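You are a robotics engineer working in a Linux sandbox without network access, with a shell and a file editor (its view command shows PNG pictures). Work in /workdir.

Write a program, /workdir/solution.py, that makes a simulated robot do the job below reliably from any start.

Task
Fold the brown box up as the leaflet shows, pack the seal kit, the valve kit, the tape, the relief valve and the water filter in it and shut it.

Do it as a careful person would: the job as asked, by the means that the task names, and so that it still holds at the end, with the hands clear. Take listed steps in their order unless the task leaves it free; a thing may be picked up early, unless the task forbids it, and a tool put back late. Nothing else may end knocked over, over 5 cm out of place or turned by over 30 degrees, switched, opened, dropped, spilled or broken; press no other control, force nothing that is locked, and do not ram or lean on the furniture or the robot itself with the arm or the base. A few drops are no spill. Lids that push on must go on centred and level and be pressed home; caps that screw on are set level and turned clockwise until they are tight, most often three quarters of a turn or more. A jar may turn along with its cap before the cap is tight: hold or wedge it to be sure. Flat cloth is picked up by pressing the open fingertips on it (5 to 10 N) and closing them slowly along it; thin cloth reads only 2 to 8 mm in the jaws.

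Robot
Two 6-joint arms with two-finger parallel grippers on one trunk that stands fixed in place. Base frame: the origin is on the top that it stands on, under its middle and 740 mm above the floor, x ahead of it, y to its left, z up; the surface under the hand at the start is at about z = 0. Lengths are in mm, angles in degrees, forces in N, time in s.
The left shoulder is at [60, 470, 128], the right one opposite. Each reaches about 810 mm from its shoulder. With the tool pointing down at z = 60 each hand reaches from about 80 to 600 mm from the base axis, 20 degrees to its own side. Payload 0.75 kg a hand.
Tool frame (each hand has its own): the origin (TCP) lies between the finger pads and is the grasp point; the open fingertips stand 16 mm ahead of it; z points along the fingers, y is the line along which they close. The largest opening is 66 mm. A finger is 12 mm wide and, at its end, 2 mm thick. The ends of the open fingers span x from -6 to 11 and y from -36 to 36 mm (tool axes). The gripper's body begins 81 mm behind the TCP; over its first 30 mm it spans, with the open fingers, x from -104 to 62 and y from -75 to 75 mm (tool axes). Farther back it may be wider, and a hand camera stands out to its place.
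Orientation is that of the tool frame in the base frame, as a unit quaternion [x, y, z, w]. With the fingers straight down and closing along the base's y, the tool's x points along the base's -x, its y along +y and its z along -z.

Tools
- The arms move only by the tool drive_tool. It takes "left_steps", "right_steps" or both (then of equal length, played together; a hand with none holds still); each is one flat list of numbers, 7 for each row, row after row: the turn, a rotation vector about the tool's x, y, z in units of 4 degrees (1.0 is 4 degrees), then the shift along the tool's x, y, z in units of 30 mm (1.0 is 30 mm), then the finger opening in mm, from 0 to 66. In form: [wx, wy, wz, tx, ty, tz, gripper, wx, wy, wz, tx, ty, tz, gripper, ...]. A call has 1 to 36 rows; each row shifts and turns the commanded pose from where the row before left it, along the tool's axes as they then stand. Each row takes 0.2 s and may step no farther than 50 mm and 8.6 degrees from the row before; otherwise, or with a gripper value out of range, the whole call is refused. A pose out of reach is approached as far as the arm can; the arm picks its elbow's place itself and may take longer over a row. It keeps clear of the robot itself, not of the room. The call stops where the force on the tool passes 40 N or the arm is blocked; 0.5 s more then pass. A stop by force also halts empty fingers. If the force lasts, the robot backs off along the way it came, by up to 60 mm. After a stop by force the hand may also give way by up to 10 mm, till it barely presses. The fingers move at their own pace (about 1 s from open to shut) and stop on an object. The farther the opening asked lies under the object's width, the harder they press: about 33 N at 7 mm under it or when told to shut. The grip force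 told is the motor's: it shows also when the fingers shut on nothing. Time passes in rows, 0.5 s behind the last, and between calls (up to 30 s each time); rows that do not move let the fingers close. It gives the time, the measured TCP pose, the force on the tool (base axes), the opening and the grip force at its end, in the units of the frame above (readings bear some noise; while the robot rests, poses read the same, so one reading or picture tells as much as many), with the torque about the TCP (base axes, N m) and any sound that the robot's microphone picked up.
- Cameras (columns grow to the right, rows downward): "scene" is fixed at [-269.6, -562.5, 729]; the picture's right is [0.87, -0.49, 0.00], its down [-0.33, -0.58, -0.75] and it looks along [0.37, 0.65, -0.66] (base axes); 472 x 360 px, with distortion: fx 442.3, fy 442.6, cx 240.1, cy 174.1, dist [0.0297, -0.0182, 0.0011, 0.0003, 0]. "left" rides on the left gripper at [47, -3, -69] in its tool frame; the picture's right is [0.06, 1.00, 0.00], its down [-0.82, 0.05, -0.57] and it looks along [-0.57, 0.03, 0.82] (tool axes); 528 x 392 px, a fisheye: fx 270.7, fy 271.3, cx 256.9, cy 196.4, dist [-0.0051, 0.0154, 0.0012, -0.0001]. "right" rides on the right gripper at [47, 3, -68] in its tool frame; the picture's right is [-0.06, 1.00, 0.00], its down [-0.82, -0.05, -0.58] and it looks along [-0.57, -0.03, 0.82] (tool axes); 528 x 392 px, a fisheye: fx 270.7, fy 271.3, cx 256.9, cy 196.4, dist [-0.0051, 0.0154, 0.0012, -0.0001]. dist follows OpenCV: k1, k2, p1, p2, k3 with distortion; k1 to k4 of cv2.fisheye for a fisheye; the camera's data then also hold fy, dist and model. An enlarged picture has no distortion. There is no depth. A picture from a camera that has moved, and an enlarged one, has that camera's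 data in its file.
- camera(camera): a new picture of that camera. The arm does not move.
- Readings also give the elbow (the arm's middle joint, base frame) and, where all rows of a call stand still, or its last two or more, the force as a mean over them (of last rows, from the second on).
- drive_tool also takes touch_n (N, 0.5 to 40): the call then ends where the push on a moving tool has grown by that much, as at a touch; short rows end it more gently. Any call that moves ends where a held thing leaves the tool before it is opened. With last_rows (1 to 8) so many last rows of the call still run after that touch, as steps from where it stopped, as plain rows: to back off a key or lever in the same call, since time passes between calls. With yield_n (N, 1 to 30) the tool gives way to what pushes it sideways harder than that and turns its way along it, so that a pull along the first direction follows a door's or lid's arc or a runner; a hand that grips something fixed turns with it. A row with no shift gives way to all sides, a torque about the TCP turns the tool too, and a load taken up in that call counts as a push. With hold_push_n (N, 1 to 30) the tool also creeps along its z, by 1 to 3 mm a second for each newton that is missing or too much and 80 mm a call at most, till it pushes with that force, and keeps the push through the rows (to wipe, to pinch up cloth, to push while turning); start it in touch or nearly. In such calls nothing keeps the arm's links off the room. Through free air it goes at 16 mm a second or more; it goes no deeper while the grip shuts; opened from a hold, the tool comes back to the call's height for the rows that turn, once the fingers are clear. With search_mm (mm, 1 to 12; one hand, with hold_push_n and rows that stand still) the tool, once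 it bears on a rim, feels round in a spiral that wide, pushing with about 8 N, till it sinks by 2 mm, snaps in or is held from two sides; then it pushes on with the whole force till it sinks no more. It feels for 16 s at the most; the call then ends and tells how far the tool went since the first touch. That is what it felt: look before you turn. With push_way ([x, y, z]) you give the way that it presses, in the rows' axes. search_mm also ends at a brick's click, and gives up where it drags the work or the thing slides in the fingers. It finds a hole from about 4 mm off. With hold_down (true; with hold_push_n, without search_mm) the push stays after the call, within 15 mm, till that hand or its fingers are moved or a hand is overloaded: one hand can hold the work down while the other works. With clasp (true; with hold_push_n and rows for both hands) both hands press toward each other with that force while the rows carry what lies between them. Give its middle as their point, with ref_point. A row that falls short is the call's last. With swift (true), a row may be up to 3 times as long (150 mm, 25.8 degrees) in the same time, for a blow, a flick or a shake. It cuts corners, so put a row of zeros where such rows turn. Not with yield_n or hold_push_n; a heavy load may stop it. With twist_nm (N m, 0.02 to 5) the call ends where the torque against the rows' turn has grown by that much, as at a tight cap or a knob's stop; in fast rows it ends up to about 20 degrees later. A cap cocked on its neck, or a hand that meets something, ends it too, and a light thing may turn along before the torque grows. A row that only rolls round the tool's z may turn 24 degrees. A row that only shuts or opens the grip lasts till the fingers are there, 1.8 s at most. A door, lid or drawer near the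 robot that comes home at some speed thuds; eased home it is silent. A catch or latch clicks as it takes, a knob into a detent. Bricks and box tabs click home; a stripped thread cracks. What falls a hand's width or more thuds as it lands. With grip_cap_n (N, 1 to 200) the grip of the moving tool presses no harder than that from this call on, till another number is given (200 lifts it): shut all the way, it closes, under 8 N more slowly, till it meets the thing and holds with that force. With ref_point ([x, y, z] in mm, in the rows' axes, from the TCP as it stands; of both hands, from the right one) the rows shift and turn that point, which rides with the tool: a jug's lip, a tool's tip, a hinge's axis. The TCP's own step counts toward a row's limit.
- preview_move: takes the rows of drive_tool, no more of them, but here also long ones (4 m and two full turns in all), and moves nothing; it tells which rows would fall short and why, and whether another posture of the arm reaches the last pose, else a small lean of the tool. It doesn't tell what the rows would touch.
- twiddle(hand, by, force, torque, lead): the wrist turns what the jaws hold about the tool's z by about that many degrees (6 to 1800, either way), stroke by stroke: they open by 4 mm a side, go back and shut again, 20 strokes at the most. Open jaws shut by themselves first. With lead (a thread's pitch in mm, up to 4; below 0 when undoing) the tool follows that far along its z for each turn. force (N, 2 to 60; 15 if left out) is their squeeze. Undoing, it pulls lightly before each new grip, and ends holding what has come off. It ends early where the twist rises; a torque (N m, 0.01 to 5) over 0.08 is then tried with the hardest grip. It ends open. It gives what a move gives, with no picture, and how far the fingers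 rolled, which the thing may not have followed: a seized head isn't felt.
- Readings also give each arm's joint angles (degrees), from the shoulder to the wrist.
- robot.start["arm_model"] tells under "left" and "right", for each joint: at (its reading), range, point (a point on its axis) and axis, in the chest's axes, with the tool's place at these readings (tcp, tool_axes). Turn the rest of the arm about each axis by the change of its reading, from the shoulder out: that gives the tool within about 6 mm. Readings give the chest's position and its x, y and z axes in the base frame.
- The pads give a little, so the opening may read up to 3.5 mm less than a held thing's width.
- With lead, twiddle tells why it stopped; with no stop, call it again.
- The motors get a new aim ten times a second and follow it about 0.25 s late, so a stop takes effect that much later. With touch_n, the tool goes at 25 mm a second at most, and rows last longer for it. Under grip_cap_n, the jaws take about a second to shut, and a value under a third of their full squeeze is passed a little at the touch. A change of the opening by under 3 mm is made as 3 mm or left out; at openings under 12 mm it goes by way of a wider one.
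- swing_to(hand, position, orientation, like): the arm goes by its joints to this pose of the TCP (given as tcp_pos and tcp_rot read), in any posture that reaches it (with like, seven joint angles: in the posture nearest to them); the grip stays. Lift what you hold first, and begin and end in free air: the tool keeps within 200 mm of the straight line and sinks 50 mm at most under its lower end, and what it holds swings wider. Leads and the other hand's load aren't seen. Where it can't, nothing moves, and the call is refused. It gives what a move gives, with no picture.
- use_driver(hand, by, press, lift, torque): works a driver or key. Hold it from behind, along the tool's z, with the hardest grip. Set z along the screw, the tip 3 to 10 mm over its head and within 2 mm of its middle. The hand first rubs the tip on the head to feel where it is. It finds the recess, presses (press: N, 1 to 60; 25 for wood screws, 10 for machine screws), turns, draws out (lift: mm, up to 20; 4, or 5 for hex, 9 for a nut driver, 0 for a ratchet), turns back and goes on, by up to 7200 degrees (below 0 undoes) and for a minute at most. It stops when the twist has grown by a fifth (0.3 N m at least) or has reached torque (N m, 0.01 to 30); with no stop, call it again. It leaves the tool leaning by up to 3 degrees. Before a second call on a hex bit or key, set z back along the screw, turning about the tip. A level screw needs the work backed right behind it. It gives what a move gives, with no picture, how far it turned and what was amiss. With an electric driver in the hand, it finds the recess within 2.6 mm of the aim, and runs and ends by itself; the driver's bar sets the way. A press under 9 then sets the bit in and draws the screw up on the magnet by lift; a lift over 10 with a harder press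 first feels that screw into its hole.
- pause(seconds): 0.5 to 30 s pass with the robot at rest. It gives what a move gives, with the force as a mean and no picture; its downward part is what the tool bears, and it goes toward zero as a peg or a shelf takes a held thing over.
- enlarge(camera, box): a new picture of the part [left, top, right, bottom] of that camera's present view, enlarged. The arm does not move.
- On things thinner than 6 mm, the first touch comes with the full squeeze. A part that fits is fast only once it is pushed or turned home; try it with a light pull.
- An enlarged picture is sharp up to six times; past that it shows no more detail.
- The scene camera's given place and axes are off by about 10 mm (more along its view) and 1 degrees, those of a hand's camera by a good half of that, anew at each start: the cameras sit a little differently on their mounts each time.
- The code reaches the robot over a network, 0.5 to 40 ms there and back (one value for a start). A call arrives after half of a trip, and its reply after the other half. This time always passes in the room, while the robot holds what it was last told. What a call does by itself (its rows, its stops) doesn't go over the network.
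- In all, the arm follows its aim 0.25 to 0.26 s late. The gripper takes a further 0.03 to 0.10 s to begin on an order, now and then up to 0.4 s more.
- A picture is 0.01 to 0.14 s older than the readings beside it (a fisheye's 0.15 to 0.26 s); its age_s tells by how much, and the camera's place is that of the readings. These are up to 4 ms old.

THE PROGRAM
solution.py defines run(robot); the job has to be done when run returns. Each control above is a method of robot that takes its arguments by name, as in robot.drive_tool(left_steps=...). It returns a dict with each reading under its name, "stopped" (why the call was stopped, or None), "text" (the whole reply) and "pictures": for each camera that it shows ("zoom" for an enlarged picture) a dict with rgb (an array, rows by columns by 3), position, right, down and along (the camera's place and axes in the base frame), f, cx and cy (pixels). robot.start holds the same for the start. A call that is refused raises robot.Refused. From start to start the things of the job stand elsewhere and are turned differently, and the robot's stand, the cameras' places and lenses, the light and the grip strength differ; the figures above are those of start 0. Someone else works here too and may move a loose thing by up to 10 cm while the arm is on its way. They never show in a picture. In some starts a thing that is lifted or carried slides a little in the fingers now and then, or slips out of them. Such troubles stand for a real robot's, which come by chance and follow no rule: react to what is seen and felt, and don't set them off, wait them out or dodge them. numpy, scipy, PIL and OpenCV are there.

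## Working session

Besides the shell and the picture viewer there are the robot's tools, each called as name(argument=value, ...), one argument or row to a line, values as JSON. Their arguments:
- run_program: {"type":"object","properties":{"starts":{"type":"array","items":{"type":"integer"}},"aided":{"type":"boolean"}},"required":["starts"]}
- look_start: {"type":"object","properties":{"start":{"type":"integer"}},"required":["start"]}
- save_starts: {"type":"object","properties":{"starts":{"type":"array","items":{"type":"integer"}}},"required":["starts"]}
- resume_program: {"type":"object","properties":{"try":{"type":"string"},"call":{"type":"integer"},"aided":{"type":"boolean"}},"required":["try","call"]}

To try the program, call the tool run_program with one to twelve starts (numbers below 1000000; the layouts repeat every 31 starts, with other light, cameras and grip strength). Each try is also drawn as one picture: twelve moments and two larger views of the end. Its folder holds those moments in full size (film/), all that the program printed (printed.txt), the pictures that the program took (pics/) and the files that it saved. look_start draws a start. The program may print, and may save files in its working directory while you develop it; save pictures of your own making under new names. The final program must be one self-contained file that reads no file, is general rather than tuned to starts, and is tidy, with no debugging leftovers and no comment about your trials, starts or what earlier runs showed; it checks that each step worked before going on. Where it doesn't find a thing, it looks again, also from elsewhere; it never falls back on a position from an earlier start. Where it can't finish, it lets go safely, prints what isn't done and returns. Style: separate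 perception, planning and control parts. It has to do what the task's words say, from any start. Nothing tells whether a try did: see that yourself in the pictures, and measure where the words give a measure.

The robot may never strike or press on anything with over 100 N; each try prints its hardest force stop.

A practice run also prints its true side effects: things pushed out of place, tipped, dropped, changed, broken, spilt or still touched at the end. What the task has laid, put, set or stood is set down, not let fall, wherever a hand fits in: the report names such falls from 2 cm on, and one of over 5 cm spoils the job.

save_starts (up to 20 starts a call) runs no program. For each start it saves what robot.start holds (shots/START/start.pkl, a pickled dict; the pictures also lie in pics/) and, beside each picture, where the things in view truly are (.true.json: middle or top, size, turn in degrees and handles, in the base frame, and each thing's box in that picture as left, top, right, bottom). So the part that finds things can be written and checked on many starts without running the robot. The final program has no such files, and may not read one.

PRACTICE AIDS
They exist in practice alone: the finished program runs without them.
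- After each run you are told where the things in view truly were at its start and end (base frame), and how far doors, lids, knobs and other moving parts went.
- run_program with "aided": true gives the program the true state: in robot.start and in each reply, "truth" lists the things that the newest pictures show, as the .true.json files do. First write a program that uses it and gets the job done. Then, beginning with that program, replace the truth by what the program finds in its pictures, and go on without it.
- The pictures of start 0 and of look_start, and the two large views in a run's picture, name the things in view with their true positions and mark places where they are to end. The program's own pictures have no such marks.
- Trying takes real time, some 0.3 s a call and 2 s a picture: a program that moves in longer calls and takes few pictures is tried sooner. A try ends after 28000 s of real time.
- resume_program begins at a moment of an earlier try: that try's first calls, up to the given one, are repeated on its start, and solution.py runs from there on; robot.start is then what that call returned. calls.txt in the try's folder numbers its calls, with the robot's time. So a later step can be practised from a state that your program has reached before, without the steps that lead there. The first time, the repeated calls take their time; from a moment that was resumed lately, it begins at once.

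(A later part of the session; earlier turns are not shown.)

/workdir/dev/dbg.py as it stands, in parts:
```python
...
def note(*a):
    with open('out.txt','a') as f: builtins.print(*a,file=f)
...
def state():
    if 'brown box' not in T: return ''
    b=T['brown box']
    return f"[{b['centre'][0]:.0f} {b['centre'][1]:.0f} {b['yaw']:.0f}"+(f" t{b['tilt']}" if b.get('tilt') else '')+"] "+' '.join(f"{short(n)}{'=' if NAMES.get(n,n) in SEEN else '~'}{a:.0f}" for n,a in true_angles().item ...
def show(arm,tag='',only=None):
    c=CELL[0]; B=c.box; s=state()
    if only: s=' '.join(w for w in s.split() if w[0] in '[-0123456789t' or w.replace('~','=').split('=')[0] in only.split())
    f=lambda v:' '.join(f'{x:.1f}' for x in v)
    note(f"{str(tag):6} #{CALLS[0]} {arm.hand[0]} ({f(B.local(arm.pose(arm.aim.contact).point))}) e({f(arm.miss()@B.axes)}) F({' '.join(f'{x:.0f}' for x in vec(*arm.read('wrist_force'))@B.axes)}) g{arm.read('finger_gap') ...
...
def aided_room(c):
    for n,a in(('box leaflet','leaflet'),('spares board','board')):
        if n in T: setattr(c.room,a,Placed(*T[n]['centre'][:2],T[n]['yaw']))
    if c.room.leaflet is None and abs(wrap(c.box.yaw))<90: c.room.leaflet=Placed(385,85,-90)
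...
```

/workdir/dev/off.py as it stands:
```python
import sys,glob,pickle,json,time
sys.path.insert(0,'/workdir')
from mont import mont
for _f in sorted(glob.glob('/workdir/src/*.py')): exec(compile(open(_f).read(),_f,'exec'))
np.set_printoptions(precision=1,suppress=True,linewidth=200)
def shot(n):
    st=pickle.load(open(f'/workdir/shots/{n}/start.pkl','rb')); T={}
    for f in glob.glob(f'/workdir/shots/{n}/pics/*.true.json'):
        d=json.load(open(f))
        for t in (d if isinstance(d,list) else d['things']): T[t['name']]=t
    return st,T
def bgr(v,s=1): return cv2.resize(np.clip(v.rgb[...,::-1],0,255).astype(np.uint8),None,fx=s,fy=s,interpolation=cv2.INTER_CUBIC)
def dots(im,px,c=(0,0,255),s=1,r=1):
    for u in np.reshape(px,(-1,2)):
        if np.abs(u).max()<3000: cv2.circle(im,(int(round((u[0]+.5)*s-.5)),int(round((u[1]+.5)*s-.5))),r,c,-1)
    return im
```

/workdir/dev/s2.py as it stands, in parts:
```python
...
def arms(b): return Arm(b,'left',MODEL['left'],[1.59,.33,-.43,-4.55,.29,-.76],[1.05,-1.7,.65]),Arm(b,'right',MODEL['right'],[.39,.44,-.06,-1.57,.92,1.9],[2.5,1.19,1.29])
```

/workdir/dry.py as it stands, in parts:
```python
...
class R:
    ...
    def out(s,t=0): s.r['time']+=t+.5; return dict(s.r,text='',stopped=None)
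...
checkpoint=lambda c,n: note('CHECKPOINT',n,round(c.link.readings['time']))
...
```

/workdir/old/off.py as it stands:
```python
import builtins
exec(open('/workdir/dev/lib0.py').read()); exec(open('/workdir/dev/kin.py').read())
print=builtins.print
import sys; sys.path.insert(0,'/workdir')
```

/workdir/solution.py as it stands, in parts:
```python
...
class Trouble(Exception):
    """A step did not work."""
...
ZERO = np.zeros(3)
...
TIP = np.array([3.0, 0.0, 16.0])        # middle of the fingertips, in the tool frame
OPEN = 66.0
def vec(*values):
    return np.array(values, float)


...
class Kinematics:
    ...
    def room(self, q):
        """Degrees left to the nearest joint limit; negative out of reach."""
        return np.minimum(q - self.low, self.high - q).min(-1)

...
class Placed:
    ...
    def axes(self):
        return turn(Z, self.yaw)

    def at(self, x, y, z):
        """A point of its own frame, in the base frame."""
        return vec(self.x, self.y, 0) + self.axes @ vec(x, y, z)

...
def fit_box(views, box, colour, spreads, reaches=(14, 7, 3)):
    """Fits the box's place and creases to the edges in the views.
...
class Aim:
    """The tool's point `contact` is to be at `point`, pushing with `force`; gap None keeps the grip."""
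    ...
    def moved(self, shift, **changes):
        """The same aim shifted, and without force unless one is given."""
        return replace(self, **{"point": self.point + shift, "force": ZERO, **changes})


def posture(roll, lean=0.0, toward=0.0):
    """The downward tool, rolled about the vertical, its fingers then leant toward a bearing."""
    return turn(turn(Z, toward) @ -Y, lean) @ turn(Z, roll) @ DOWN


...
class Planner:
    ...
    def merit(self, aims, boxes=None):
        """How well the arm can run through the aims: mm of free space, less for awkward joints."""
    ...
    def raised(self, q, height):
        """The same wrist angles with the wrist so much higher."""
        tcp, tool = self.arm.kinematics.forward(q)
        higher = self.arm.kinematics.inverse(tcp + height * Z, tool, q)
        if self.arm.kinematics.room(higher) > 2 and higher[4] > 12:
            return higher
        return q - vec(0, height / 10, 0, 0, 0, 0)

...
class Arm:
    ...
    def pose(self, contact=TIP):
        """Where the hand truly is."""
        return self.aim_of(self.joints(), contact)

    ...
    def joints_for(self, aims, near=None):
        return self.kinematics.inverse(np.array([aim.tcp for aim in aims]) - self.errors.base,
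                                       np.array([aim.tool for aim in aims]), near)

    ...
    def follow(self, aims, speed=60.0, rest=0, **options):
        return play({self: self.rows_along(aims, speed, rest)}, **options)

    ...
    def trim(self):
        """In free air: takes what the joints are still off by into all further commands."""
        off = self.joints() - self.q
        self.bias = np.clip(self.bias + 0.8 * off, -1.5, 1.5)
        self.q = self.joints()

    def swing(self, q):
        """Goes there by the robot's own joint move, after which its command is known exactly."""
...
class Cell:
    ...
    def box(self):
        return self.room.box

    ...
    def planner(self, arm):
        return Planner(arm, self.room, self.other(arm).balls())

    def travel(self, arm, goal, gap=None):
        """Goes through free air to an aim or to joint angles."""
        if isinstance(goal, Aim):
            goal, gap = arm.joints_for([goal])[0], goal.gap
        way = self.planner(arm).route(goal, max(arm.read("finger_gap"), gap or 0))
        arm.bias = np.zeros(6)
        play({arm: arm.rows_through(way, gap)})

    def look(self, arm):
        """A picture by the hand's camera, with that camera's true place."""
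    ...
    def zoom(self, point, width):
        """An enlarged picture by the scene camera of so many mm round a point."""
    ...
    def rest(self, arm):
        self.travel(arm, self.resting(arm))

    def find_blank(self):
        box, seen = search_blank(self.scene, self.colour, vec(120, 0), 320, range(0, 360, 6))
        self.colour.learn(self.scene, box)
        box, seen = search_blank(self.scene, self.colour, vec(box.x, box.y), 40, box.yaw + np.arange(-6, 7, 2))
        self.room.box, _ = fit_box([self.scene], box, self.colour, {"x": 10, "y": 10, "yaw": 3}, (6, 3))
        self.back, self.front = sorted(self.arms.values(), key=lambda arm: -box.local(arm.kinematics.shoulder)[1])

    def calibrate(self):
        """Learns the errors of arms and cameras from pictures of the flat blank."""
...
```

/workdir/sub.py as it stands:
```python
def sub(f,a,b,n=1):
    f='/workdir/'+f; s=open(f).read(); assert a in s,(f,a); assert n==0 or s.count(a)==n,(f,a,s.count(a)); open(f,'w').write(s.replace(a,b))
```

```bash
cd /workdir && cat >> dev/dbg.py <<'E'
def setup(c):
    c.find_blank(); aided_room(c)
    for a in c.arms.values():
        a.swing(c.planner(a).raised(a.q,30)); c.rest(a)
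    c.zoom(vec(200,0,0),1500); aided_room(c)
    c.calibrate(); note(vec(c.box.x,c.box.y,c.box.yaw),*[a.errors.values for a in c.arms.values()])
    checkpoint(c,'cal')
def inst():
    if 'DRY' in globals(): return int(os.environ.get('I',0))
    for i in range(99):
        try: os.mkdir(f'/tmp/inst/{i}'); note('instance',i); return i
        except FileExistsError: pass
def best(c,arm,cands,make,boxes=None):
    P=c.planner(arm); m=[P.merit(make(x),boxes) for x in cands]; i=int(np.argmax(m)); note('best',arm.hand,cands[i],round(m[i],1),arm.joints_for(make(cands[i]))[0])
    if m[i]<0: raise Trouble('no posture')
    return cands[i]
E
echo 'cd /workdir; cat src/*.py dev/dbg.py dev/e.py > solution.py; rm -rf /tmp/inst; mkdir -m 777 /tmp/inst' > mk.sh
cat > dev/e.py <<'E'
def exp(c,at):
    I=inst()
    if at is None: setup(c)
    F,K=c.front,c.back; B=c.box
    mk=lambda x:[Aim(B.at(x[3],0,7),posture(B.yaw+x[0],x[1],B.yaw+x[0]),OPEN)]
    a=mk(best(c,F,[(r,l,0,x) for r in(60,75,90,105) for l in(25,35,45) for x in (-20,0,20)],mk))[0]
    c.travel(F,a.moved(30*Z)); F.trim(); F.follow([a.moved(5*Z)]); F.follow([a,a.moved(ZERO,force=-22*Z)],15); show(F,'hold')
    gap,th,roll=[(66,4,90),(66,12,90),(0,8,90),(0,30,90),(66,22,90),(0,12,0)][I]
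    def mk(r):
        R=posture(B.yaw+r,th,B.yaw+180); ct=TIP+Y*gap/2*np.sign(R[:,1]@B.axes[:,0]) if roll else TIP-4.75*X*np.sign(R[:,0]@B.axes[:,0])
        return [Aim(B.at(166,30,0),R,gap,contact=ct)]
    a=mk(best(c,K,[roll,roll+180],mk))[0]; note('==',gap,th,roll)
    c.travel(K,a.moved(30*Z)); K.trim(); K.follow([a.moved(8*Z)]); K.trim(); v=c.look(K)
    for f in (1.5,3,5,8):
        v=c.look(K); B,sd=fit_box([v],c.box,c.colour,dict(x=5,y=5,yaw=2)); c.room.box=B
        W=lambda x,z,fx=0,fz=0: replace(a,point=B.at(x,30,z),force=B.axes@vec(fx,0,fz))
        K.follow([W(164,5),W(163,0,0,-3)],15); show(K,'down')
        z=K.pose(a.contact).point[2]
        K.follow([W(160,z,-f,-1)],5,1); show(K,f'push{f}')
        for dz in (2,4): K.follow([W(160,z+dz,-f)],5); show(K,dz)
        K.follow([W(168,8)],30)
E
cat > log.sh <<'E'
#!/bin/bash
# prints out.txt of every start of the newest run (or run $1)
cd /workdir; n=${1:-$(ls runs | tail -1 | cut -d_ -f1)}; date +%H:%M
for d in runs/${n}_*; do echo "### $d"; grep -v -E "${X:-^calib}" $d/out.txt | grep -E "${G:-.}" | cut -c1-${W:-170} | tail -${N:-60}; done
E
chmod +x log.sh; ./mk.sh; for i in 0 3 4 5; do I=$i python3 dry.py 4 5 6 8 26 29 | grep -v -E "CHECK|real|^$" | cut -c1-100; done
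```

```text
== 4 [ 56. 180.   6.] [0. 0. 0. 0. 0. 0. 0. 0. 0. 0. 0. 0. 0. 0. 0.] [0. 0. 0. 0. 0. 0. 0. 0. 0. 0. 
best right (90, 35, 0, -20) 19.9 [91.2 44.  69.   5.1 32.2 -8.3]
best left 270 20.0 [-60.5   1.8 132.2  -5.   47.7  26.9]
== 66 4 90
== 5 [ 84. 171. -11.] [0. 0. 0. 0. 0. 0. 0. 0. 0. 0. 0. 0. 0. 0. 0.] [0. 0. 0. 0. 0. 0. 0. 0. 0. 0. 
best right (105, 25, 0, -20) 20.0 [88.9 49.3 55.1  2.8 50.7 -6.4]
best left 90 20.0 [ -59.2   10.7  119.6   -3.8   52.4 -135.8]
== 66 4 90
== 6 [ 90. 188.  -7.] [0. 0. 0. 0. 0. 0. 0. 0. 0. 0. 0. 0. 0. 0. 0.] [0. 0. 0. 0. 0. 0. 0. 0. 0. 0. 
best right (90, 35, 0, 20) 20.0 [86.2 45.9 65.4 -3.3 33.8  5.4]
best left 90 11.6 [ -55.9    7.7  124.1   -3.9   50.9 -136.4]
== 66 4 90
== 8 [ 60. 146.  -1.] [0. 0. 0. 0. 0. 0. 0. 0. 0. 0. 0. 0. 0. 0. 0.] [0. 0. 0. 0. 0. 0. 0. 0. 0. 0. 
best right (90, 25, 0, 20) 20.0 [88.  42.5 68.   0.6 44.5 -1.4]
best left 90 1.7 [ -63.1    8.6  122.7   -4.6   50.6 -149.2]
== 66 4 90
== 26 [ 70. 164.  -9.] [0. 0. 0. 0. 0. 0. 0. 0. 0. 0. 0. 0. 0. 0. 0.] [0. 0. 0. 0. 0. 0. 0. 0. 0. 0.
best right (105, 25, 0, -20) 20.0 [90.1 47.3 58.9  3.3 48.9 -7.6]
best left 90 20.0 [ -61.4    9.9  120.8   -4.    51.8 -139.9]
== 66 4 90
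== 29 [ 83. 179.  -2.] [0. 0. 0. 0. 0. 0. 0. 0. 0. 0. 0. 0. 0. 0. 0.] [0. 0. 0. 0. 0. 0. 0. 0. 0. 0.
best right (90, 35, 0, 0) 20.0 [88.  44.1 68.7  0.  32.1 -0.1]
best left 90 20.0 [ -56.8    6.4  125.9   -4.3   50.  -142. ]
== 66 4 90
== 4 [ 56. 180.   6.] [0. 0. 0. 0. 0. 0. 0. 0. 0. 0. 0. 0. 0. 0. 0.] [0. 0. 0. 0. 0. 0. 0. 0. 0. 0. 
best right (90, 35, 0, -20) 19.9 [91.2 44.  69.   5.1 32.2 -8.3]
best left 90 19.8 [ -40.8   15.8  119.6  -23.2   67.9 -123.5]
== 0 30 90
== 5 [ 84. 171. -11.] [0. 0. 0. 0. 0. 0. 0. 0. 0. 0. 0. 0. 0. 0. 0.] [0. 0. 0. 0. 0. 0. 0. 0. 0. 0. 
best right (105, 25, 0, -20) 20.0 [88.9 49.3 55.1  2.8 50.7 -6.4]
best left 270 -4.5 [-47.5  28.9  96.9 -17.6  79.7  60.6]
Traceback (most recent call last):
  File "/workdir/solution.py", line 1068, in run
    CELL[0]=c; exp(c,name)
               ~~~^^^^^^^^
  File "/workdir/solution.py", line 1099, in exp
    a=mk(best(c,K,[roll,roll+180],mk))[0]; note('==',gap,th,roll)
         ~~~~^^^^^^^^^^^^^^^^^^^^^^^^
  File "/workdir/solution.py", line 1086, in best
    if m[i]<0: raise Trouble('no posture')
               ^^^^^^^^^^^^^^^^^^^^^^^^^^^
Trouble: no posture
== 6 [ 90. 188.  -7.] [0. 0. 0. 0. 0. 0. 0. 0. 0. 0. 0. 0. 0. 0. 0.] [0. 0. 0. 0. 0. 0. 0. 0. 0. 0. 
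best right (90, 35, 0, 20) 20.0 [86.2 45.9 65.4 -3.3 33.8  5.4]
best left 270 10.3 [-43.4  25.8 102.4 -17.7  77.4  61.4]
== 0 30 90
== 8 [ 60. 146.  -1.] [0. 0. 0. 0. 0. 0. 0. 0. 0. 0. 0. 0. 0. 0. 0.] [0. 0. 0. 0. 0. 0. 0. 0. 0. 0. 
best right (90, 25, 0, 20) 20.0 [88.  42.5 68.   0.6 44.5 -1.4]
best left 270 12.2 [-47.7  24.  105.5 -22.3  73.3  54.1]
== 0 30 90
== 26 [ 70. 164.  -9.] [0. 0. 0. 0. 0. 0. 0. 0. 0. 0. 0. 0. 0. 0. 0.] [0. 0. 0. 0. 0. 0. 0. 0. 0. 0.
best right (105, 25, 0, -20) 20.0 [90.1 47.3 58.9  3.3 48.9 -7.6]
best left 270 15.4 [-48.5  27.3  99.7 -19.   77.7  58.6]
== 0 30 90
== 29 [ 83. 179.  -2.] [0. 0. 0. 0. 0. 0. 0. 0. 0. 0. 0. 0. 0. 0. 0.] [0. 0. 0. 0. 0. 0. 0. 0. 0. 0.
best right (90, 35, 0, 0) 20.0 [88.  44.1 68.7  0.  32.1 -0.1]
best left 90 17.1 [ -41.9   23.   107.4  -19.5   74.4 -120.5]
== 0 30 90
== 4 [ 56. 180.   6.] [0. 0. 0. 0. 0. 0. 0. 0. 0. 0. 0. 0. 0. 0. 0.] [0. 0. 0. 0. 0. 0. 0. 0. 0. 0. 
best right (90, 35, 0, -20) 19.9 [91.2 44.  69.   5.1 32.2 -8.3]
best left 90 19.8 [ -48.5    6.9  126.5  -20.3   61.3 -132.3]
== 66 22 90
== 5 [ 84. 171. -11.] [0. 0. 0. 0. 0. 0. 0. 0. 0. 0. 0. 0. 0. 0. 0.] [0. 0. 0. 0. 0. 0. 0. 0. 0. 0. 
best right (105, 25, 0, -20) 20.0 [88.9 49.3 55.1  2.8 50.7 -6.4]
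best left 90 19.8 [ -51.8   18.7  108.4  -15.    70.6 -123.5]
== 66 22 90
== 6 [ 90. 188.  -7.] [0. 0. 0. 0. 0. 0. 0. 0. 0. 0. 0. 0. 0. 0. 0.] [0. 0. 0. 0. 0. 0. 0. 0. 0. 0. 
best right (90, 35, 0, 20) 20.0 [86.2 45.9 65.4 -3.3 33.8  5.4]
best left 90 19.8 [ -47.9   15.6  113.4  -15.3   68.7 -123.1]
== 66 22 90
== 8 [ 60. 146.  -1.] [0. 0. 0. 0. 0. 0. 0. 0. 0. 0. 0. 0. 0. 0. 0.] [0. 0. 0. 0. 0. 0. 0. 0. 0. 0. 
best right (90, 25, 0, 20) 20.0 [88.  42.5 68.   0.6 44.5 -1.4]
best left 90 19.8 [ -53.6   14.8  114.7  -19.1   65.6 -132.4]
== 66 22 90
== 26 [ 70. 164.  -9.] [0. 0. 0. 0. 0. 0. 0. 0. 0. 0. 0. 0. 0. 0. 0.] [0. 0. 0. 0. 0. 0. 0. 0. 0. 0.
best right (105, 25, 0, -20) 20.0 [90.1 47.3 58.9  3.3 48.9 -7.6]
best left 90 19.8 [ -53.3   17.3  110.5  -16.3   69.  -126.2]
== 66 22 90
== 29 [ 83. 179.  -2.] [0. 0. 0. 0. 0. 0. 0. 0. 0. 0. 0. 0. 0. 0. 0.] [0. 0. 0. 0. 0. 0. 0. 0. 0. 0.
best right (90, 35, 0, 0) 20.0 [88.  44.1 68.7  0.  32.1 -0.1]
best left 90 19.8 [ -47.9   13.7  116.4  -17.    66.6 -126.8]
== 66 22 90
== 4 [ 56. 180.   6.] [0. 0. 0. 0. 0. 0. 0. 0. 0. 0. 0. 0. 0. 0. 0.] [0. 0. 0. 0. 0. 0. 0. 0. 0. 0. 
best right (90, 35, 0, -20) 19.9 [91.2 44.  69.   5.1 32.2 -8.3]
best left 0 19.9 [-48.5   7.9 125.9 -12.1  53.8 -46.7]
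== 0 12 0
== 5 [ 84. 171. -11.] [0. 0. 0. 0. 0. 0. 0. 0. 0. 0. 0. 0. 0. 0. 0.] [0. 0. 0. 0. 0. 0. 0. 0. 0. 0. 
best right (105, 25, 0, -20) 20.0 [88.9 49.3 55.1  2.8 50.7 -6.4]
best left 180 19.9 [-52.5  18.7 108.7  -9.   61.9 143.4]
== 0 12 0
== 6 [ 90. 188.  -7.] [0. 0. 0. 0. 0. 0. 0. 0. 0. 0. 0. 0. 0. 0. 0.] [0. 0. 0. 0. 0. 0. 0. 0. 0. 0. 
best right (90, 35, 0, 20) 20.0 [86.2 45.9 65.4 -3.3 33.8  5.4]
best left 180 19.9 [-48.7  15.7 113.7  -9.2  60.  143.6]
== 0 12 0
== 8 [ 60. 146.  -1.] [0. 0. 0. 0. 0. 0. 0. 0. 0. 0. 0. 0. 0. 0. 0.] [0. 0. 0. 0. 0. 0. 0. 0. 0. 0. 
best right (90, 25, 0, 20) 20.0 [88.  42.5 68.   0.6 44.5 -1.4]
best left 180 19.9 [-54.4  15.  114.7 -11.3  58.  133.3]
== 0 12 0
== 26 [ 70. 164.  -9.] [0. 0. 0. 0. 0. 0. 0. 0. 0. 0. 0. 0. 0. 0. 0.] [0. 0. 0. 0. 0. 0. 0. 0. 0. 0.
best right (105, 25, 0, -20) 20.0 [90.1 47.3 58.9  3.3 48.9 -7.6]
best left 0 19.9 [-53.4  18.2 109.8  -9.6  60.9 -39.1]
== 0 12 0
== 29 [ 83. 179.  -2.] [0. 0. 0. 0. 0. 0. 0. 0. 0. 0. 0. 0. 0. 0. 0.] [0. 0. 0. 0. 0. 0. 0. 0. 0. 0.
best right (90, 35, 0, 0) 20.0 [88.  44.1 68.7  0.  32.1 -0.1]
best left 0 19.9 [-48.   14.6 115.7 -10.1  58.5 -40. ]
== 0 12 0
```

```bash
cd /workdir && sed -i 's/for x in (-20,0,20)/for x in (-25,)/' dev/e.py && ./mk.sh
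```

```text
(no output)
```

run_program(
  starts=[4,6,8,26,29,13],
  aided=true,
)

```text
start 4: the program ran to its end; ended at 19 s after 6 calls; force stops 0; side effects: none; picture: runs/022_start4/film.png
truly, at the start (base frame, mm): brown box middle [56.0, 180.0, 2.0], turned 6.0 degrees; seal kit middle [27.0, -151.0, 22.0], turned 3.0 degrees; brown box inside top [56.0, 182.0, 3.0], turned 6.0 degrees; valve kit middle [36.0, -251.0, 22.0], turned 8.0 degrees; tape middle [126.0, -142.0, 21.0], turned -85.0 degrees; relief valve middle [141.0, -241.0, 23.0], turned -85.0 degrees; water filter middle [221.0, -183.0, 23.0], turned 5.0 degrees; brown box right lid wing middle [154.0, 407.0, 2.0], turned to 0.0 degrees (shut 90.0, open 0.0); orange t-shirt middle [616.0, -284.0, 46.0], its own corners (two of the hem, then the upper outer ends) [[518.0, -241.0, 2.0], [550.0, -260.0, 1.0], [520.0, -324.0, 30.0], [520.0, -309.0, 4.0]], the middle of its top edge [675.0, -305.0, 79.0], 12% lying open; brown box right back ear middle [176.0, 302.0, 2.0], turned to 0.0 degrees (shut 90.0, open 0.0); spares board middle [116.0, -193.0, 6.0], turned -85.0 degrees; brown box right side middle [188.0, 195.0, 2.0], turned to 0.0 degrees (shut 90.0, open 0.0); box leaflet middle [450.0, 85.0, 133.0], turned -98.0 degrees; brown box lid middle [33.0, 390.0, 2.0], turned to 0.0 degrees (shut 90.0, open 0.0)
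truly, at the end (base frame, mm): brown box middle [56.0, 180.0, 2.0], turned 6.0 degrees; seal kit middle [27.0, -151.0, 22.0], turned 3.0 degrees; brown box inside top [56.0, 182.0, 3.0], turned 6.0 degrees; valve kit middle [36.0, -251.0, 22.0], turned 8.0 degrees; tape middle [126.0, -142.0, 21.0], turned -85.0 degrees; relief valve middle [141.0, -241.0, 23.0], turned -85.0 degrees; water filter middle [221.0, -183.0, 23.0], turned 5.0 degrees; brown box back wall middle [44.0, 288.0, 2.0], turned to -0.0 degrees (shut 90.0, open 0.0); brown box lid middle [33.0, 390.0, 2.0], turned to 0.0 degrees (shut 90.0, open 0.0); brown box right lid wing middle [154.0, 407.0, 2.0], turned to 0.0 degrees (shut 90.0, open 0.0); brown box right back ear middle [176.0, 302.0, 2.0], turned to 0.0 degrees (shut 90.0, open 0.0); brown box left lid wing middle [-89.0, 380.0, 2.0], turned to 0.0 degrees (shut 90.0, open 0.0); brown box left back ear middle [-88.0, 273.0, 2.0], turned to 0.0 degrees (shut 90.0, open 0.0); brown box right side middle [188.0, 195.0, 2.0], turned to 0.0 degrees (shut 90.0, open 0.0); brown box left side middle [-77.0, 166.0, 2.0], turned to 0.0 degrees (shut 90.0, open 0.0); brown box front wall middle [67.0, 73.0, 2.0], turned to -0.0 degrees (shut 90.0, open 0.0)
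truly, parts that move: brown box right lid wing turns from 90 (shut) to 0 (open) degrees: 0 at the start, 0 to 0 on the way, 0 at the end; brown box right back ear turns from 90 (shut) to 0 (open) degrees: 0 at the start, 0 to 0 on the way, 0 at the end; brown box right side turns from 90 (shut) to 0 (open) degrees: 0 at the start, 0 to 0 on the way, 0 at the end; brown box lid turns from 90 (shut) to 0 (open) degrees: 0 at the start, 0 to 0 on the way, 0 at the end; brown box back wall turns from 90 (shut) to 0 (open) degrees: -0 at the start, -0 to -0 on the way, -0 at the end; brown box right front ear turns from 90 (shut) to 0 (open) degrees: -0 at the start, -0 to -0 on the way, -0 at the end; brown box front wall turns from 90 (shut) to 0 (open) degrees: -0 at the start, -0 to -0 on the way, -0 at the end; brown box left back ear turns from 90 (shut) to 0 (open) degrees: 0 at the start, 0 to 0 on the way, 0 at the end

start 6: the program ran to its end; ended at 22 s after 6 calls; force stops 0; side effects: none; picture: runs/022_start6/film.png
truly, at the start (base frame, mm): brown box middle [90.0, 188.0, 2.0], turned -7.0 degrees; seal kit middle [45.0, -187.0, 22.0], turned -3.0 degrees; brown box inside top [90.0, 190.0, 3.0], turned -7.0 degrees; valve kit middle [42.0, -287.0, 22.0], turned 2.0 degrees; tape middle [145.0, -189.0, 21.0], turned -91.0 degrees; relief valve middle [147.0, -289.0, 23.0], turned -91.0 degrees; water filter middle [233.0, -241.0, 23.0], turned -1.0 degrees; box leaflet middle [458.0, 77.0, 133.0], turned -86.0 degrees; brown box right front ear middle [210.0, 66.0, 2.0], turned to -0.0 degrees (shut 90.0, open 0.0); brown box right side middle [222.0, 173.0, 2.0], turned to 0.0 degrees (shut 90.0, open 0.0); brown box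 inner wall middle [71.0, 22.0, 2.0], turned to -0.0 degrees (shut 90.0, open 0.0); brown box wall top middle [74.0, 51.0, 2.0], turned to -0.0 degrees (shut 90.0, open 0.0); brown box front wall middle [77.0, 81.0, 2.0], turned to -0.0 degrees (shut 90.0, open 0.0); spares board middle [128.0, -239.0, 6.0], turned -91.0 degrees; brown box right back ear middle [235.0, 280.0, 2.0], turned to 0.0 degrees (shut 90.0, open 0.0); orange t-shirt middle [616.0, -284.0, 46.0], its own corners (two of the hem, then the upper outer ends) [[518.0, -241.0, 2.0], [550.0, -260.0, 1.0], [520.0, -324.0, 30.0], [520.0, -309.0, 4.0]], the middle of its top edge [675.0, -305.0, 79.0], 12% lying open
truly, at the end (base frame, mm): brown box middle [90.0, 188.0, 2.0], turned -7.0 degrees; seal kit middle [45.0, -187.0, 22.0], turned -3.0 degrees; brown box inside top [90.0, 190.0, 3.0], turned -7.0 degrees; valve kit middle [42.0, -287.0, 22.0], turned 2.0 degrees; tape middle [145.0, -189.0, 21.0], turned -91.0 degrees; relief valve middle [147.0, -289.0, 23.0], turned -91.0 degrees; water filter middle [233.0, -241.0, 23.0], turned -1.0 degrees; brown box left back ear middle [-30.0, 310.0, 2.0], turned to 0.0 degrees (shut 90.0, open 0.0); brown box back wall middle [102.0, 296.0, 2.0], turned to -0.0 degrees (shut 90.0, open 0.0); brown box left lid wing middle [-7.0, 416.0, 2.0], turned to 0.0 degrees (shut 90.0, open 0.0); brown box lid middle [114.0, 398.0, 2.0], turned to 0.0 degrees (shut 90.0, open 0.0); brown box left side middle [-42.0, 204.0, 2.0], turned to 0.0 degrees (shut 90.0, open 0.0); brown box lid flap middle [126.0, 496.0, 2.0], turned to 0.0 degrees (shut 90.0, open 0.0); brown box right back ear middle [235.0, 280.0, 2.0], turned to 0.0 degrees (shut 90.0, open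 0.0); brown box right lid wing middle [236.0, 387.0, 2.0], turned to 0.0 degrees (shut 90.0, open 0.0); brown box left front ear middle [-55.0, 97.0, 2.0], turned to -0.0 degrees (shut 90.0, open 0.0)
truly, parts that move: brown box right front ear turns from 90 (shut) to 0 (open) degrees: -0 at the start, -0 to -0 on the way, -0 at the end; brown box right side turns from 90 (shut) to 0 (open) degrees: 0 at the start, 0 to 0 on the way, 0 at the end; brown box inner wall turns from 90 (shut) to 0 (open) degrees: -0 at the start, -0 to -0 on the way, -0 at the end; brown box wall top turns from 90 (shut) to 0 (open) degrees: -0 at the start, -0 to -0 on the way, -0 at the end; brown box front wall turns from 90 (shut) to 0 (open) degrees: -0 at the start, -0 to -0 on the way, -0 at the end; brown box right back ear turns from 90 (shut) to 0 (open) degrees: 0 at the start, 0 to 0 on the way, 0 at the end; brown box back wall turns from 90 (shut) to 0 (open) degrees: -0 at the start, -0 to -0 on the way, -0 at the end; brown box right lid wing turns from 90 (shut) to 0 (open) degrees: 0 at the start, 0 to 0 on the way, 0 at the end

start 8: the program ran to its end; ended at 19 s after 6 calls; force stops 0; side effects: none; picture: runs/022_start8/film.png
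truly, at the start (base frame, mm): brown box middle [60.0, 146.0, 2.0], turned -1.0 degrees; seal kit middle [26.0, -149.0, 22.0], turned 5.0 degrees; brown box inside top [60.0, 148.0, 3.0], turned -1.0 degrees; valve kit middle [37.0, -249.0, 22.0], turned 10.0 degrees; tape middle [125.0, -138.0, 21.0], turned -83.0 degrees; relief valve middle [142.0, -236.0, 23.0], turned -83.0 degrees; water filter middle [220.0, -177.0, 23.0], turned 7.0 degrees; brown box right lid wing middle [187.0, 358.0, 2.0], turned to 0.0 degrees (shut 90.0, open 0.0); brown box right back ear middle [196.0, 251.0, 2.0], turned to 0.0 degrees (shut 90.0, open 0.0); orange t-shirt middle [616.0, -284.0, 46.0], its own corners (two of the hem, then the upper outer ends) [[518.0, -241.0, 2.0], [550.0, -260.0, 1.0], [520.0, -324.0, 30.0], [520.0, -309.0, 4.0]], the middle of its top edge [675.0, -305.0, 79.0], 12% lying open; brown box lid flap middle [67.0, 456.0, 2.0], turned to 0.0 degrees (shut 90.0, open 0.0); box leaflet middle [422.0, 87.0, 133.0], turned -90.0 degrees; spares board middle [116.0, -189.0, 6.0], turned -83.0 degrees; brown box lid middle [65.0, 357.0, 2.0], turned to 0.0 degrees (shut 90.0, open 0.0); brown box right side middle [193.0, 143.0, 2.0], turned to 0.0 degrees (shut 90.0, open 0.0)
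truly, at the end (base frame, mm): brown box middle [60.0, 146.0, 2.0], turned -1.0 degrees; seal kit middle [26.0, -149.0, 22.0], turned 5.0 degrees; brown box inside top [60.0, 148.0, 3.0], turned -1.0 degrees; valve kit middle [37.0, -249.0, 22.0], turned 10.0 degrees; tape middle [125.0, -138.0, 21.0], turned -83.0 degrees; relief valve middle [142.0, -236.0, 23.0], turned -83.0 degrees; water filter middle [220.0, -177.0, 23.0], turned 7.0 degrees; brown box right lid wing middle [187.0, 358.0, 2.0], turned to 0.0 degrees (shut 90.0, open 0.0); brown box right back ear middle [196.0, 251.0, 2.0], turned to 0.0 degrees (shut 90.0, open 0.0); brown box lid middle [65.0, 357.0, 2.0], turned to 0.0 degrees (shut 90.0, open 0.0); brown box back wall middle [63.0, 254.0, 2.0], turned to -0.0 degrees (shut 90.0, open 0.0); brown box lid flap middle [67.0, 456.0, 2.0], turned to 0.0 degrees (shut 90.0, open 0.0); brown box right side middle [193.0, 143.0, 2.0], turned to 0.0 degrees (shut 90.0, open 0.0); brown box left lid wing middle [-57.0, 363.0, 2.0], turned to 0.0 degrees (shut 90.0, open 0.0); brown box left back ear middle [-70.0, 257.0, 2.0], turned to 0.0 degrees (shut 90.0, open 0.0); spares board middle [116.0, -189.0, 6.0], turned -83.0 degrees
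truly, parts that move: brown box right lid wing turns from 90 (shut) to 0 (open) degrees: 0 at the start, 0 to 0 on the way, 0 at the end; brown box right back ear turns from 90 (shut) to 0 (open) degrees: 0 at the start, 0 to 0 on the way, 0 at the end; brown box lid flap turns from 90 (shut) to 0 (open) degrees: 0 at the start, 0 to 0 on the way, 0 at the end; brown box lid turns from 90 (shut) to 0 (open) degrees: 0 at the start, 0 to 0 on the way, 0 at the end; brown box right side turns from 90 (shut) to 0 (open) degrees: 0 at the start, 0 to 0 on the way, 0 at the end; brown box back wall turns from 90 (shut) to 0 (open) degrees: -0 at the start, -0 to -0 on the way, -0 at the end; brown box left lid wing turns from 90 (shut) to 0 (open) degrees: 0 at the start, 0 to 0 on the way, 0 at the end; brown box left back ear turns from 90 (shut) to 0 (open) degrees: 0 at the start, 0 to 0 on the way, 0 at the end

start 26: the program ran to its end; ended at 19 s after 6 calls; force stops 0; side effects: none; picture: runs/022_start26/film.png
truly, at the start (base frame, mm): brown box middle [70.0, 164.0, 2.0], turned -9.0 degrees; seal kit middle [23.0, -162.0, 22.0], turned 2.0 degrees; brown box inside top [71.0, 165.0, 3.0], turned -9.0 degrees; valve kit middle [30.0, -262.0, 22.0], turned 7.0 degrees; tape middle [123.0, -155.0, 21.0], turned -86.0 degrees; relief valve middle [135.0, -255.0, 23.0], turned -86.0 degrees; water filter middle [216.0, -199.0, 23.0], turned 4.0 degrees; brown box right lid wing middle [224.0, 357.0, 2.0], turned to 0.0 degrees (shut 90.0, open 0.0); spares board middle [111.0, -206.0, 6.0], turned -86.0 degrees; brown box lid flap middle [118.0, 470.0, 2.0], turned to 0.0 degrees (shut 90.0, open 0.0); brown box right back ear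 middle [218.0, 249.0, 2.0], turned to 0.0 degrees (shut 90.0, open 0.0); brown box lid middle [103.0, 372.0, 2.0], turned to 0.0 degrees (shut 90.0, open 0.0); orange t-shirt middle [617.0, -284.0, 46.0], its own corners (two of the hem, then the upper outer ends) [[518.0, -241.0, 2.0], [550.0, -259.0, 1.0], [520.0, -323.0, 30.0], [520.0, -309.0, 4.0]], the middle of its top edge [675.0, -305.0, 79.0], 12% lying open; box leaflet middle [450.0, 70.0, 133.0], turned -81.0 degrees
truly, at the end (base frame, mm): brown box middle [70.0, 164.0, 2.0], turned -9.0 degrees; seal kit middle [23.0, -162.0, 22.0], turned 2.0 degrees; brown box inside top [71.0, 165.0, 3.0], turned -9.0 degrees; valve kit middle [30.0, -262.0, 22.0], turned 7.0 degrees; tape middle [123.0, -155.0, 21.0], turned -86.0 degrees; relief valve middle [135.0, -255.0, 23.0], turned -86.0 degrees; water filter middle [216.0, -199.0, 23.0], turned 4.0 degrees; brown box left back ear middle [-44.0, 290.0, 2.0], turned to 0.0 degrees (shut 90.0, open 0.0); brown box left lid wing middle [-17.0, 395.0, 2.0], turned to 0.0 degrees (shut 90.0, open 0.0); brown box back wall middle [87.0, 271.0, 2.0], turned to -0.0 degrees (shut 90.0, open 0.0); brown box lid middle [103.0, 372.0, 2.0], turned to 0.0 degrees (shut 90.0, open 0.0); brown box left side middle [-61.0, 184.0, 2.0], turned to 0.0 degrees (shut 90.0, open 0.0); brown box lid flap middle [118.0, 470.0, 2.0], turned to 0.0 degrees (shut 90.0, open 0.0); brown box right lid wing middle [224.0, 357.0, 2.0], turned to 0.0 degrees (shut 90.0, open 0.0); brown box right back ear middle [218.0, 249.0, 2.0], turned to 0.0 degrees (shut 90.0, open 0.0); brown box left front ear middle [-78.0, 78.0, 2.0], turned to -0.0 degrees (shut 90.0, open 0.0)
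truly, parts that move: brown box right lid wing turns from 90 (shut) to 0 (open) degrees: 0 at the start, 0 to 0 on the way, 0 at the end; brown box lid flap turns from 90 (shut) to 0 (open) degrees: 0 at the start, 0 to 0 on the way, 0 at the end; brown box right back ear turns from 90 (shut) to 0 (open) degrees: 0 at the start, 0 to 0 on the way, 0 at the end; brown box lid turns from 90 (shut) to 0 (open) degrees: 0 at the start, 0 to 0 on the way, 0 at the end; brown box back wall turns from 90 (shut) to 0 (open) degrees: -0 at the start, -0 to -0 on the way, -0 at the end; brown box right side turns from 90 (shut) to 0 (open) degrees: 0 at the start, 0 to 0 on the way, 0 at the end; brown box left back ear turns from 90 (shut) to 0 (open) degrees: 0 at the start, 0 to 0 on the way, 0 at the end; brown box left lid wing turns from 90 (shut) to 0 (open) degrees: 0 at the start, 0 to 0 on the way, 0 at the end

start 29: the program ran to its end; ended at 31 s after 11 calls; force stops 0; side effects: none; picture: runs/022_start29/film.png
truly, at the start (base frame, mm): brown box middle [83.0, 179.0, 2.0], turned -2.0 degrees; seal kit middle [43.0, -156.0, 22.0], turned -9.0 degrees; brown box inside top [83.0, 181.0, 3.0], turned -2.0 degrees; valve kit middle [31.0, -255.0, 22.0], turned -4.0 degrees; tape middle [142.0, -168.0, 21.0], turned -97.0 degrees; relief valve middle [135.0, -268.0, 23.0], turned -97.0 degrees; water filter middle [225.0, -229.0, 23.0], turned -7.0 degrees; brown box right lid wing middle [212.0, 390.0, 2.0], turned to 0.0 degrees (shut 90.0, open 0.0); brown box right back ear middle [219.0, 282.0, 2.0], turned to 0.0 degrees (shut 90.0, open 0.0); brown box lid flap middle [93.0, 489.0, 2.0], turned to 0.0 degrees (shut 90.0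, open 0.0); brown box lid middle [90.0, 391.0, 2.0], turned to 0.0 degrees (shut 90.0, open 0.0); box leaflet middle [439.0, 106.0, 133.0], turned -98.0 degrees; spares board middle [121.0, -216.0, 6.0], turned -97.0 degrees; brown box right side middle [216.0, 175.0, 2.0], turned to 0.0 degrees (shut 90.0, open 0.0); brown box back wall middle [86.0, 288.0, 2.0], turned to -0.0 degrees (shut 90.0, open 0.0); orange t-shirt middle [617.0, -284.0, 46.0], its own corners (two of the hem, then the upper outer ends) [[518.0, -241.0, 2.0], [550.0, -259.0, 1.0], [520.0, -323.0, 30.0], [520.0, -309.0, 4.0]], the middle of its top edge [675.0, -305.0, 79.0], 12% lying open
truly, at the end (base frame, mm): brown box middle [83.0, 179.0, 2.0], turned -2.0 degrees; seal kit middle [43.0, -156.0, 22.0], turned -9.0 degrees; brown box inside top [83.0, 181.0, 3.0], turned -2.0 degrees; valve kit middle [31.0, -255.0, 22.0], turned -4.0 degrees; tape middle [142.0, -168.0, 21.0], turned -97.0 degrees; relief valve middle [135.0, -268.0, 23.0], turned -97.0 degrees; water filter middle [225.0, -229.0, 23.0], turned -7.0 degrees; brown box right lid wing middle [212.0, 390.0, 2.0], turned to 0.0 degrees (shut 90.0, open 0.0); brown box right back ear middle [219.0, 282.0, 2.0], turned to 0.0 degrees (shut 90.0, open 0.0); brown box lid middle [90.0, 391.0, 2.0], turned to 0.0 degrees (shut 90.0, open 0.0); brown box back wall middle [86.0, 288.0, 2.0], turned to -0.0 degrees (shut 90.0, open 0.0); brown box lid flap middle [93.0, 489.0, 2.0], turned to 0.0 degrees (shut 90.0, open 0.0); brown box right side middle [216.0, 175.0, 2.0], turned to 0.0 degrees (shut 90.0, open 0.0); brown box left lid wing middle [-32.0, 398.0, 2.0], turned to 0.0 degrees (shut 90.0, open 0.0); brown box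 left back ear middle [-47.0, 291.0, 2.0], turned to 0.0 degrees (shut 90.0, open 0.0); spares board middle [121.0, -216.0, 6.0], turned -97.0 degrees
truly, parts that move: brown box right lid wing turns from 90 (shut) to 0 (open) degrees: 0 at the start, 0 to 0 on the way, 0 at the end; brown box right back ear turns from 90 (shut) to 0 (open) degrees: 0 at the start, 0 to 0 on the way, 0 at the end; brown box lid flap turns from 90 (shut) to 0 (open) degrees: 0 at the start, 0 to 0 on the way, 0 at the end; brown box lid turns from 90 (shut) to 0 (open) degrees: 0 at the start, 0 to 0 on the way, 0 at the end; brown box right side turns from 90 (shut) to 0 (open) degrees: 0 at the start, 0 to 0 on the way, 0 at the end; brown box back wall turns from 90 (shut) to 0 (open) degrees: -0 at the start, -0 to -0 on the way, -0 at the end; brown box left back ear turns from 90 (shut) to 0 (open) degrees: 0 at the start, 0 to 0 on the way, 0 at the end; brown box right front ear turns from 90 (shut) to 0 (open) degrees: -0 at the start, -0 to -0 on the way, -0 at the end

start 13: the program ran to its end; ended at 27 s after 9 calls; force stops 0; side effects: none; picture: runs/022_start13/film.png
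truly, at the start (base frame, mm): brown box middle [50.0, 166.0, 2.0], turned 8.0 degrees; seal kit middle [23.0, -132.0, 22.0], turned -4.0 degrees; brown box inside top [50.0, 168.0, 3.0], turned 8.0 degrees; valve kit middle [21.0, -232.0, 22.0], turned 1.0 degrees; tape middle [123.0, -135.0, 21.0], turned -92.0 degrees; relief valve middle [125.0, -235.0, 23.0], turned -92.0 degrees; water filter middle [212.0, -188.0, 23.0], turned -2.0 degrees; brown box right lid wing middle [140.0, 396.0, 2.0], turned to 0.0 degrees (shut 90.0, open 0.0); brown box right back ear middle [166.0, 292.0, 2.0], turned to 0.0 degrees (shut 90.0, open 0.0); orange t-shirt middle [616.0, -284.0, 46.0], its own corners (two of the hem, then the upper outer ends) [[518.0, -241.0, 2.0], [550.0, -260.0, 1.0], [520.0, -324.0, 30.0], [520.0, -309.0, 4.0]], the middle of its top edge [675.0, -305.0, 79.0], 12% lying open; brown box right side middle [182.0, 185.0, 2.0], turned to 0.0 degrees (shut 90.0, open 0.0); brown box lid middle [19.0, 375.0, 2.0], turned to 0.0 degrees (shut 90.0, open 0.0); box leaflet middle [431.0, 46.0, 133.0], turned -94.0 degrees; spares board middle [107.0, -185.0, 6.0], turned -92.0 degrees
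truly, at the end (base frame, mm): brown box middle [50.0, 166.0, 2.0], turned 8.0 degrees; seal kit middle [23.0, -132.0, 22.0], turned -4.0 degrees; brown box inside top [50.0, 168.0, 3.0], turned 8.0 degrees; valve kit middle [21.0, -232.0, 22.0], turned 1.0 degrees; tape middle [123.0, -135.0, 21.0], turned -92.0 degrees; relief valve middle [125.0, -235.0, 23.0], turned -92.0 degrees; water filter middle [212.0, -188.0, 23.0], turned -2.0 degrees; brown box lid middle [19.0, 375.0, 2.0], turned to 0.0 degrees (shut 90.0, open 0.0); brown box right lid wing middle [140.0, 396.0, 2.0], turned to 0.0 degrees (shut 90.0, open 0.0); brown box back wall middle [34.0, 273.0, 2.0], turned to -0.0 degrees (shut 90.0, open 0.0); brown box right back ear middle [166.0, 292.0, 2.0], turned to 0.0 degrees (shut 90.0, open 0.0); brown box left lid wing middle [-103.0, 360.0, 2.0], turned to 0.0 degrees (shut 90.0, open 0.0); brown box left back ear middle [-97.0, 253.0, 2.0], turned to 0.0 degrees (shut 90.0, open 0.0); brown box right side middle [182.0, 185.0, 2.0], turned to 0.0 degrees (shut 90.0, open 0.0); brown box left side middle [-82.0, 147.0, 2.0], turned to -0.0 degrees (shut 90.0, open 0.0); spares board middle [107.0, -185.0, 6.0], turned -92.0 degrees
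truly, parts that move: brown box right lid wing turns from 90 (shut) to 0 (open) degrees: 0 at the start, 0 to 0 on the way, 0 at the end; brown box right back ear turns from 90 (shut) to 0 (open) degrees: 0 at the start, 0 to 0 on the way, 0 at the end; brown box right side turns from 90 (shut) to 0 (open) degrees: 0 at the start, 0 to 0 on the way, 0 at the end; brown box lid turns from 90 (shut) to 0 (open) degrees: 0 at the start, 0 to 0 on the way, 0 at the end; brown box back wall turns from 90 (shut) to 0 (open) degrees: -0 at the start, -0 to -0 on the way, -0 at the end; brown box right front ear turns from 90 (shut) to 0 (open) degrees: -0 at the start, -0 to -0 on the way, -0 at the end; brown box front wall turns from 90 (shut) to 0 (open) degrees: -0 at the start, -0 to -0 on the way, -0 at the end; brown box left back ear turns from 90 (shut) to 0 (open) degrees: 0 at the start, 0 to 0 on the way, 0 at the end
```

```bash
cd /workdir && X='^calib|^best|^2 |^hold|^inst' W=150 ./log.sh
```

```text
09:37
### runs/022_start13
  ! ["left hand out of reach, approached as far as the arm can: row 28 (row 28: the arm would meet the robot's body; short by 4.0 mm and 6.0 degrees)"
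Traceback (most recent call last):
  File "solution.py", line 1068, in run
    CELL[0]=c; exp(c,name)
               ~~~^^^^^^^^
  File "solution.py", line 1090, in exp
    if at is None: setup(c)
                   ~~~~~^^^
  File "solution.py", line 1077, in setup
    c.calibrate(); note(vec(c.box.x,c.box.y,c.box.yaw),*[a.errors.values for a in c.arms.values()])
    ~~~~~~~~~~~^^
  File "solution.py", line 984, in calibrate
    self.travel(arm, q)
    ~~~~~~~~~~~^^^^^^^^
  File "solution.py", line 935, in travel
    play({arm: arm.rows_through(way, gap)})
    ~~~~^^^^^^^^^^^^^^^^^^^^^^^^^^^^^^^^^^^
  File "solution.py", line 905, in play
    raise Trouble(reply["stopped"] or "a move fell short")
<run_path>.Trouble: a move fell short
real 48 cpu 2 [50 166 8] 
### runs/022_start26
  ! ["left hand out of reach, approached as far as the arm can: row 35 (row 35: the arm would meet the robot's body; short by 7.0 mm and 2.0 degrees)"
Traceback (most recent call last):
  File "solution.py", line 1068, in run
    CELL[0]=c; exp(c,name)
               ~~~^^^^^^^^
  File "solution.py", line 1090, in exp
    if at is None: setup(c)
                   ~~~~~^^^
  File "solution.py", line 1077, in setup
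    c.calibrate(); note(vec(c.box.x,c.box.y,c.box.yaw),*[a.errors.values for a in c.arms.values()])
    ~~~~~~~~~~~^^
  File "solution.py", line 984, in calibrate
    self.travel(arm, q)
    ~~~~~~~~~~~^^^^^^^^
  File "solution.py", line 935, in travel
    play({arm: arm.rows_through(way, gap)})
    ~~~~^^^^^^^^^^^^^^^^^^^^^^^^^^^^^^^^^^^
  File "solution.py", line 905, in play
    raise Trouble(reply["stopped"] or "a move fell short")
<run_path>.Trouble: a move fell short
real 34 cpu 1 [70 164 -9] 
### runs/022_start29
  ! ["left hand out of reach, approached as far as the arm can: row 10 (row 10: the arm would meet the robot's body; short by 6.0 mm and 3.0 degrees)"
Traceback (most recent call last):
  File "solution.py", line 1068, in run
    CELL[0]=c; exp(c,name)
               ~~~^^^^^^^^
  File "solution.py", line 1090, in exp
    if at is None: setup(c)
                   ~~~~~^^^
  File "solution.py", line 1077, in setup
    c.calibrate(); note(vec(c.box.x,c.box.y,c.box.yaw),*[a.errors.values for a in c.arms.values()])
    ~~~~~~~~~~~^^
  File "solution.py", line 984, in calibrate
    self.travel(arm, q)
    ~~~~~~~~~~~^^^^^^^^
  File "solution.py", line 935, in travel
    play({arm: arm.rows_through(way, gap)})
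    ~~~~^^^^^^^^^^^^^^^^^^^^^^^^^^^^^^^^^^^
  File "solution.py", line 905, in play
    raise Trouble(reply["stopped"] or "a move fell short")
<run_path>.Trouble: a move fell short
real 53 cpu 2 [83 179 -2] 
### runs/022_start4
  ! ["left hand out of reach, approached as far as the arm can: row 32 (row 32: the arm would meet the robot's body; short by 6.0 mm and 2.0 degrees)"
Traceback (most recent call last):
  File "solution.py", line 1068, in run
    CELL[0]=c; exp(c,name)
               ~~~^^^^^^^^
  File "solution.py", line 1090, in exp
    if at is None: setup(c)
                   ~~~~~^^^
  File "solution.py", line 1077, in setup
    c.calibrate(); note(vec(c.box.x,c.box.y,c.box.yaw),*[a.errors.values for a in c.arms.values()])
    ~~~~~~~~~~~^^
  File "solution.py", line 984, in calibrate
    self.travel(arm, q)
    ~~~~~~~~~~~^^^^^^^^
  File "solution.py", line 935, in travel
    play({arm: arm.rows_through(way, gap)})
    ~~~~^^^^^^^^^^^^^^^^^^^^^^^^^^^^^^^^^^^
  File "solution.py", line 905, in play
    raise Trouble(reply["stopped"] or "a move fell short")
<run_path>.Trouble: a move fell short
real 35 cpu 1 [56 180 6] 
### runs/022_start6
  ! ["left hand out of reach, approached as far as the arm can: row 35 (row 35: the arm would meet the robot's body; short by 5.0 mm and 1.0 degrees)"
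Traceback (most recent call last):
  File "solution.py", line 1068, in run
    CELL[0]=c; exp(c,name)
               ~~~^^^^^^^^
  File "solution.py", line 1090, in exp
    if at is None: setup(c)
                   ~~~~~^^^
  File "solution.py", line 1077, in setup
    c.calibrate(); note(vec(c.box.x,c.box.y,c.box.yaw),*[a.errors.values for a in c.arms.values()])
    ~~~~~~~~~~~^^
  File "solution.py", line 984, in calibrate
    self.travel(arm, q)
    ~~~~~~~~~~~^^^^^^^^
  File "solution.py", line 935, in travel
    play({arm: arm.rows_through(way, gap)})
    ~~~~^^^^^^^^^^^^^^^^^^^^^^^^^^^^^^^^^^^
  File "solution.py", line 905, in play
    raise Trouble(reply["stopped"] or "a move fell short")
<run_path>.Trouble: a move fell short
real 31 cpu 1 [90 188 -7] 
### runs/022_start8
  ! ["left hand out of reach, approached as far as the arm can: row 28 (row 28: the arm would meet the robot's body; short by 5.0 mm and 8.0 degrees)"
Traceback (most recent call last):
  File "solution.py", line 1068, in run
    CELL[0]=c; exp(c,name)
               ~~~^^^^^^^^
  File "solution.py", line 1090, in exp
    if at is None: setup(c)
                   ~~~~~^^^
  File "solution.py", line 1077, in setup
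    c.calibrate(); note(vec(c.box.x,c.box.y,c.box.yaw),*[a.errors.values for a in c.arms.values()])
    ~~~~~~~~~~~^^
  File "solution.py", line 984, in calibrate
    self.travel(arm, q)
    ~~~~~~~~~~~^^^^^^^^
  File "solution.py", line 935, in travel
    play({arm: arm.rows_through(way, gap)})
    ~~~~^^^^^^^^^^^^^^^^^^^^^^^^^^^^^^^^^^^
  File "solution.py", line 905, in play
    raise Trouble(reply["stopped"] or "a move fell short")
<run_path>.Trouble: a move fell short
real 27 cpu 1 [60 146 -1] 
```

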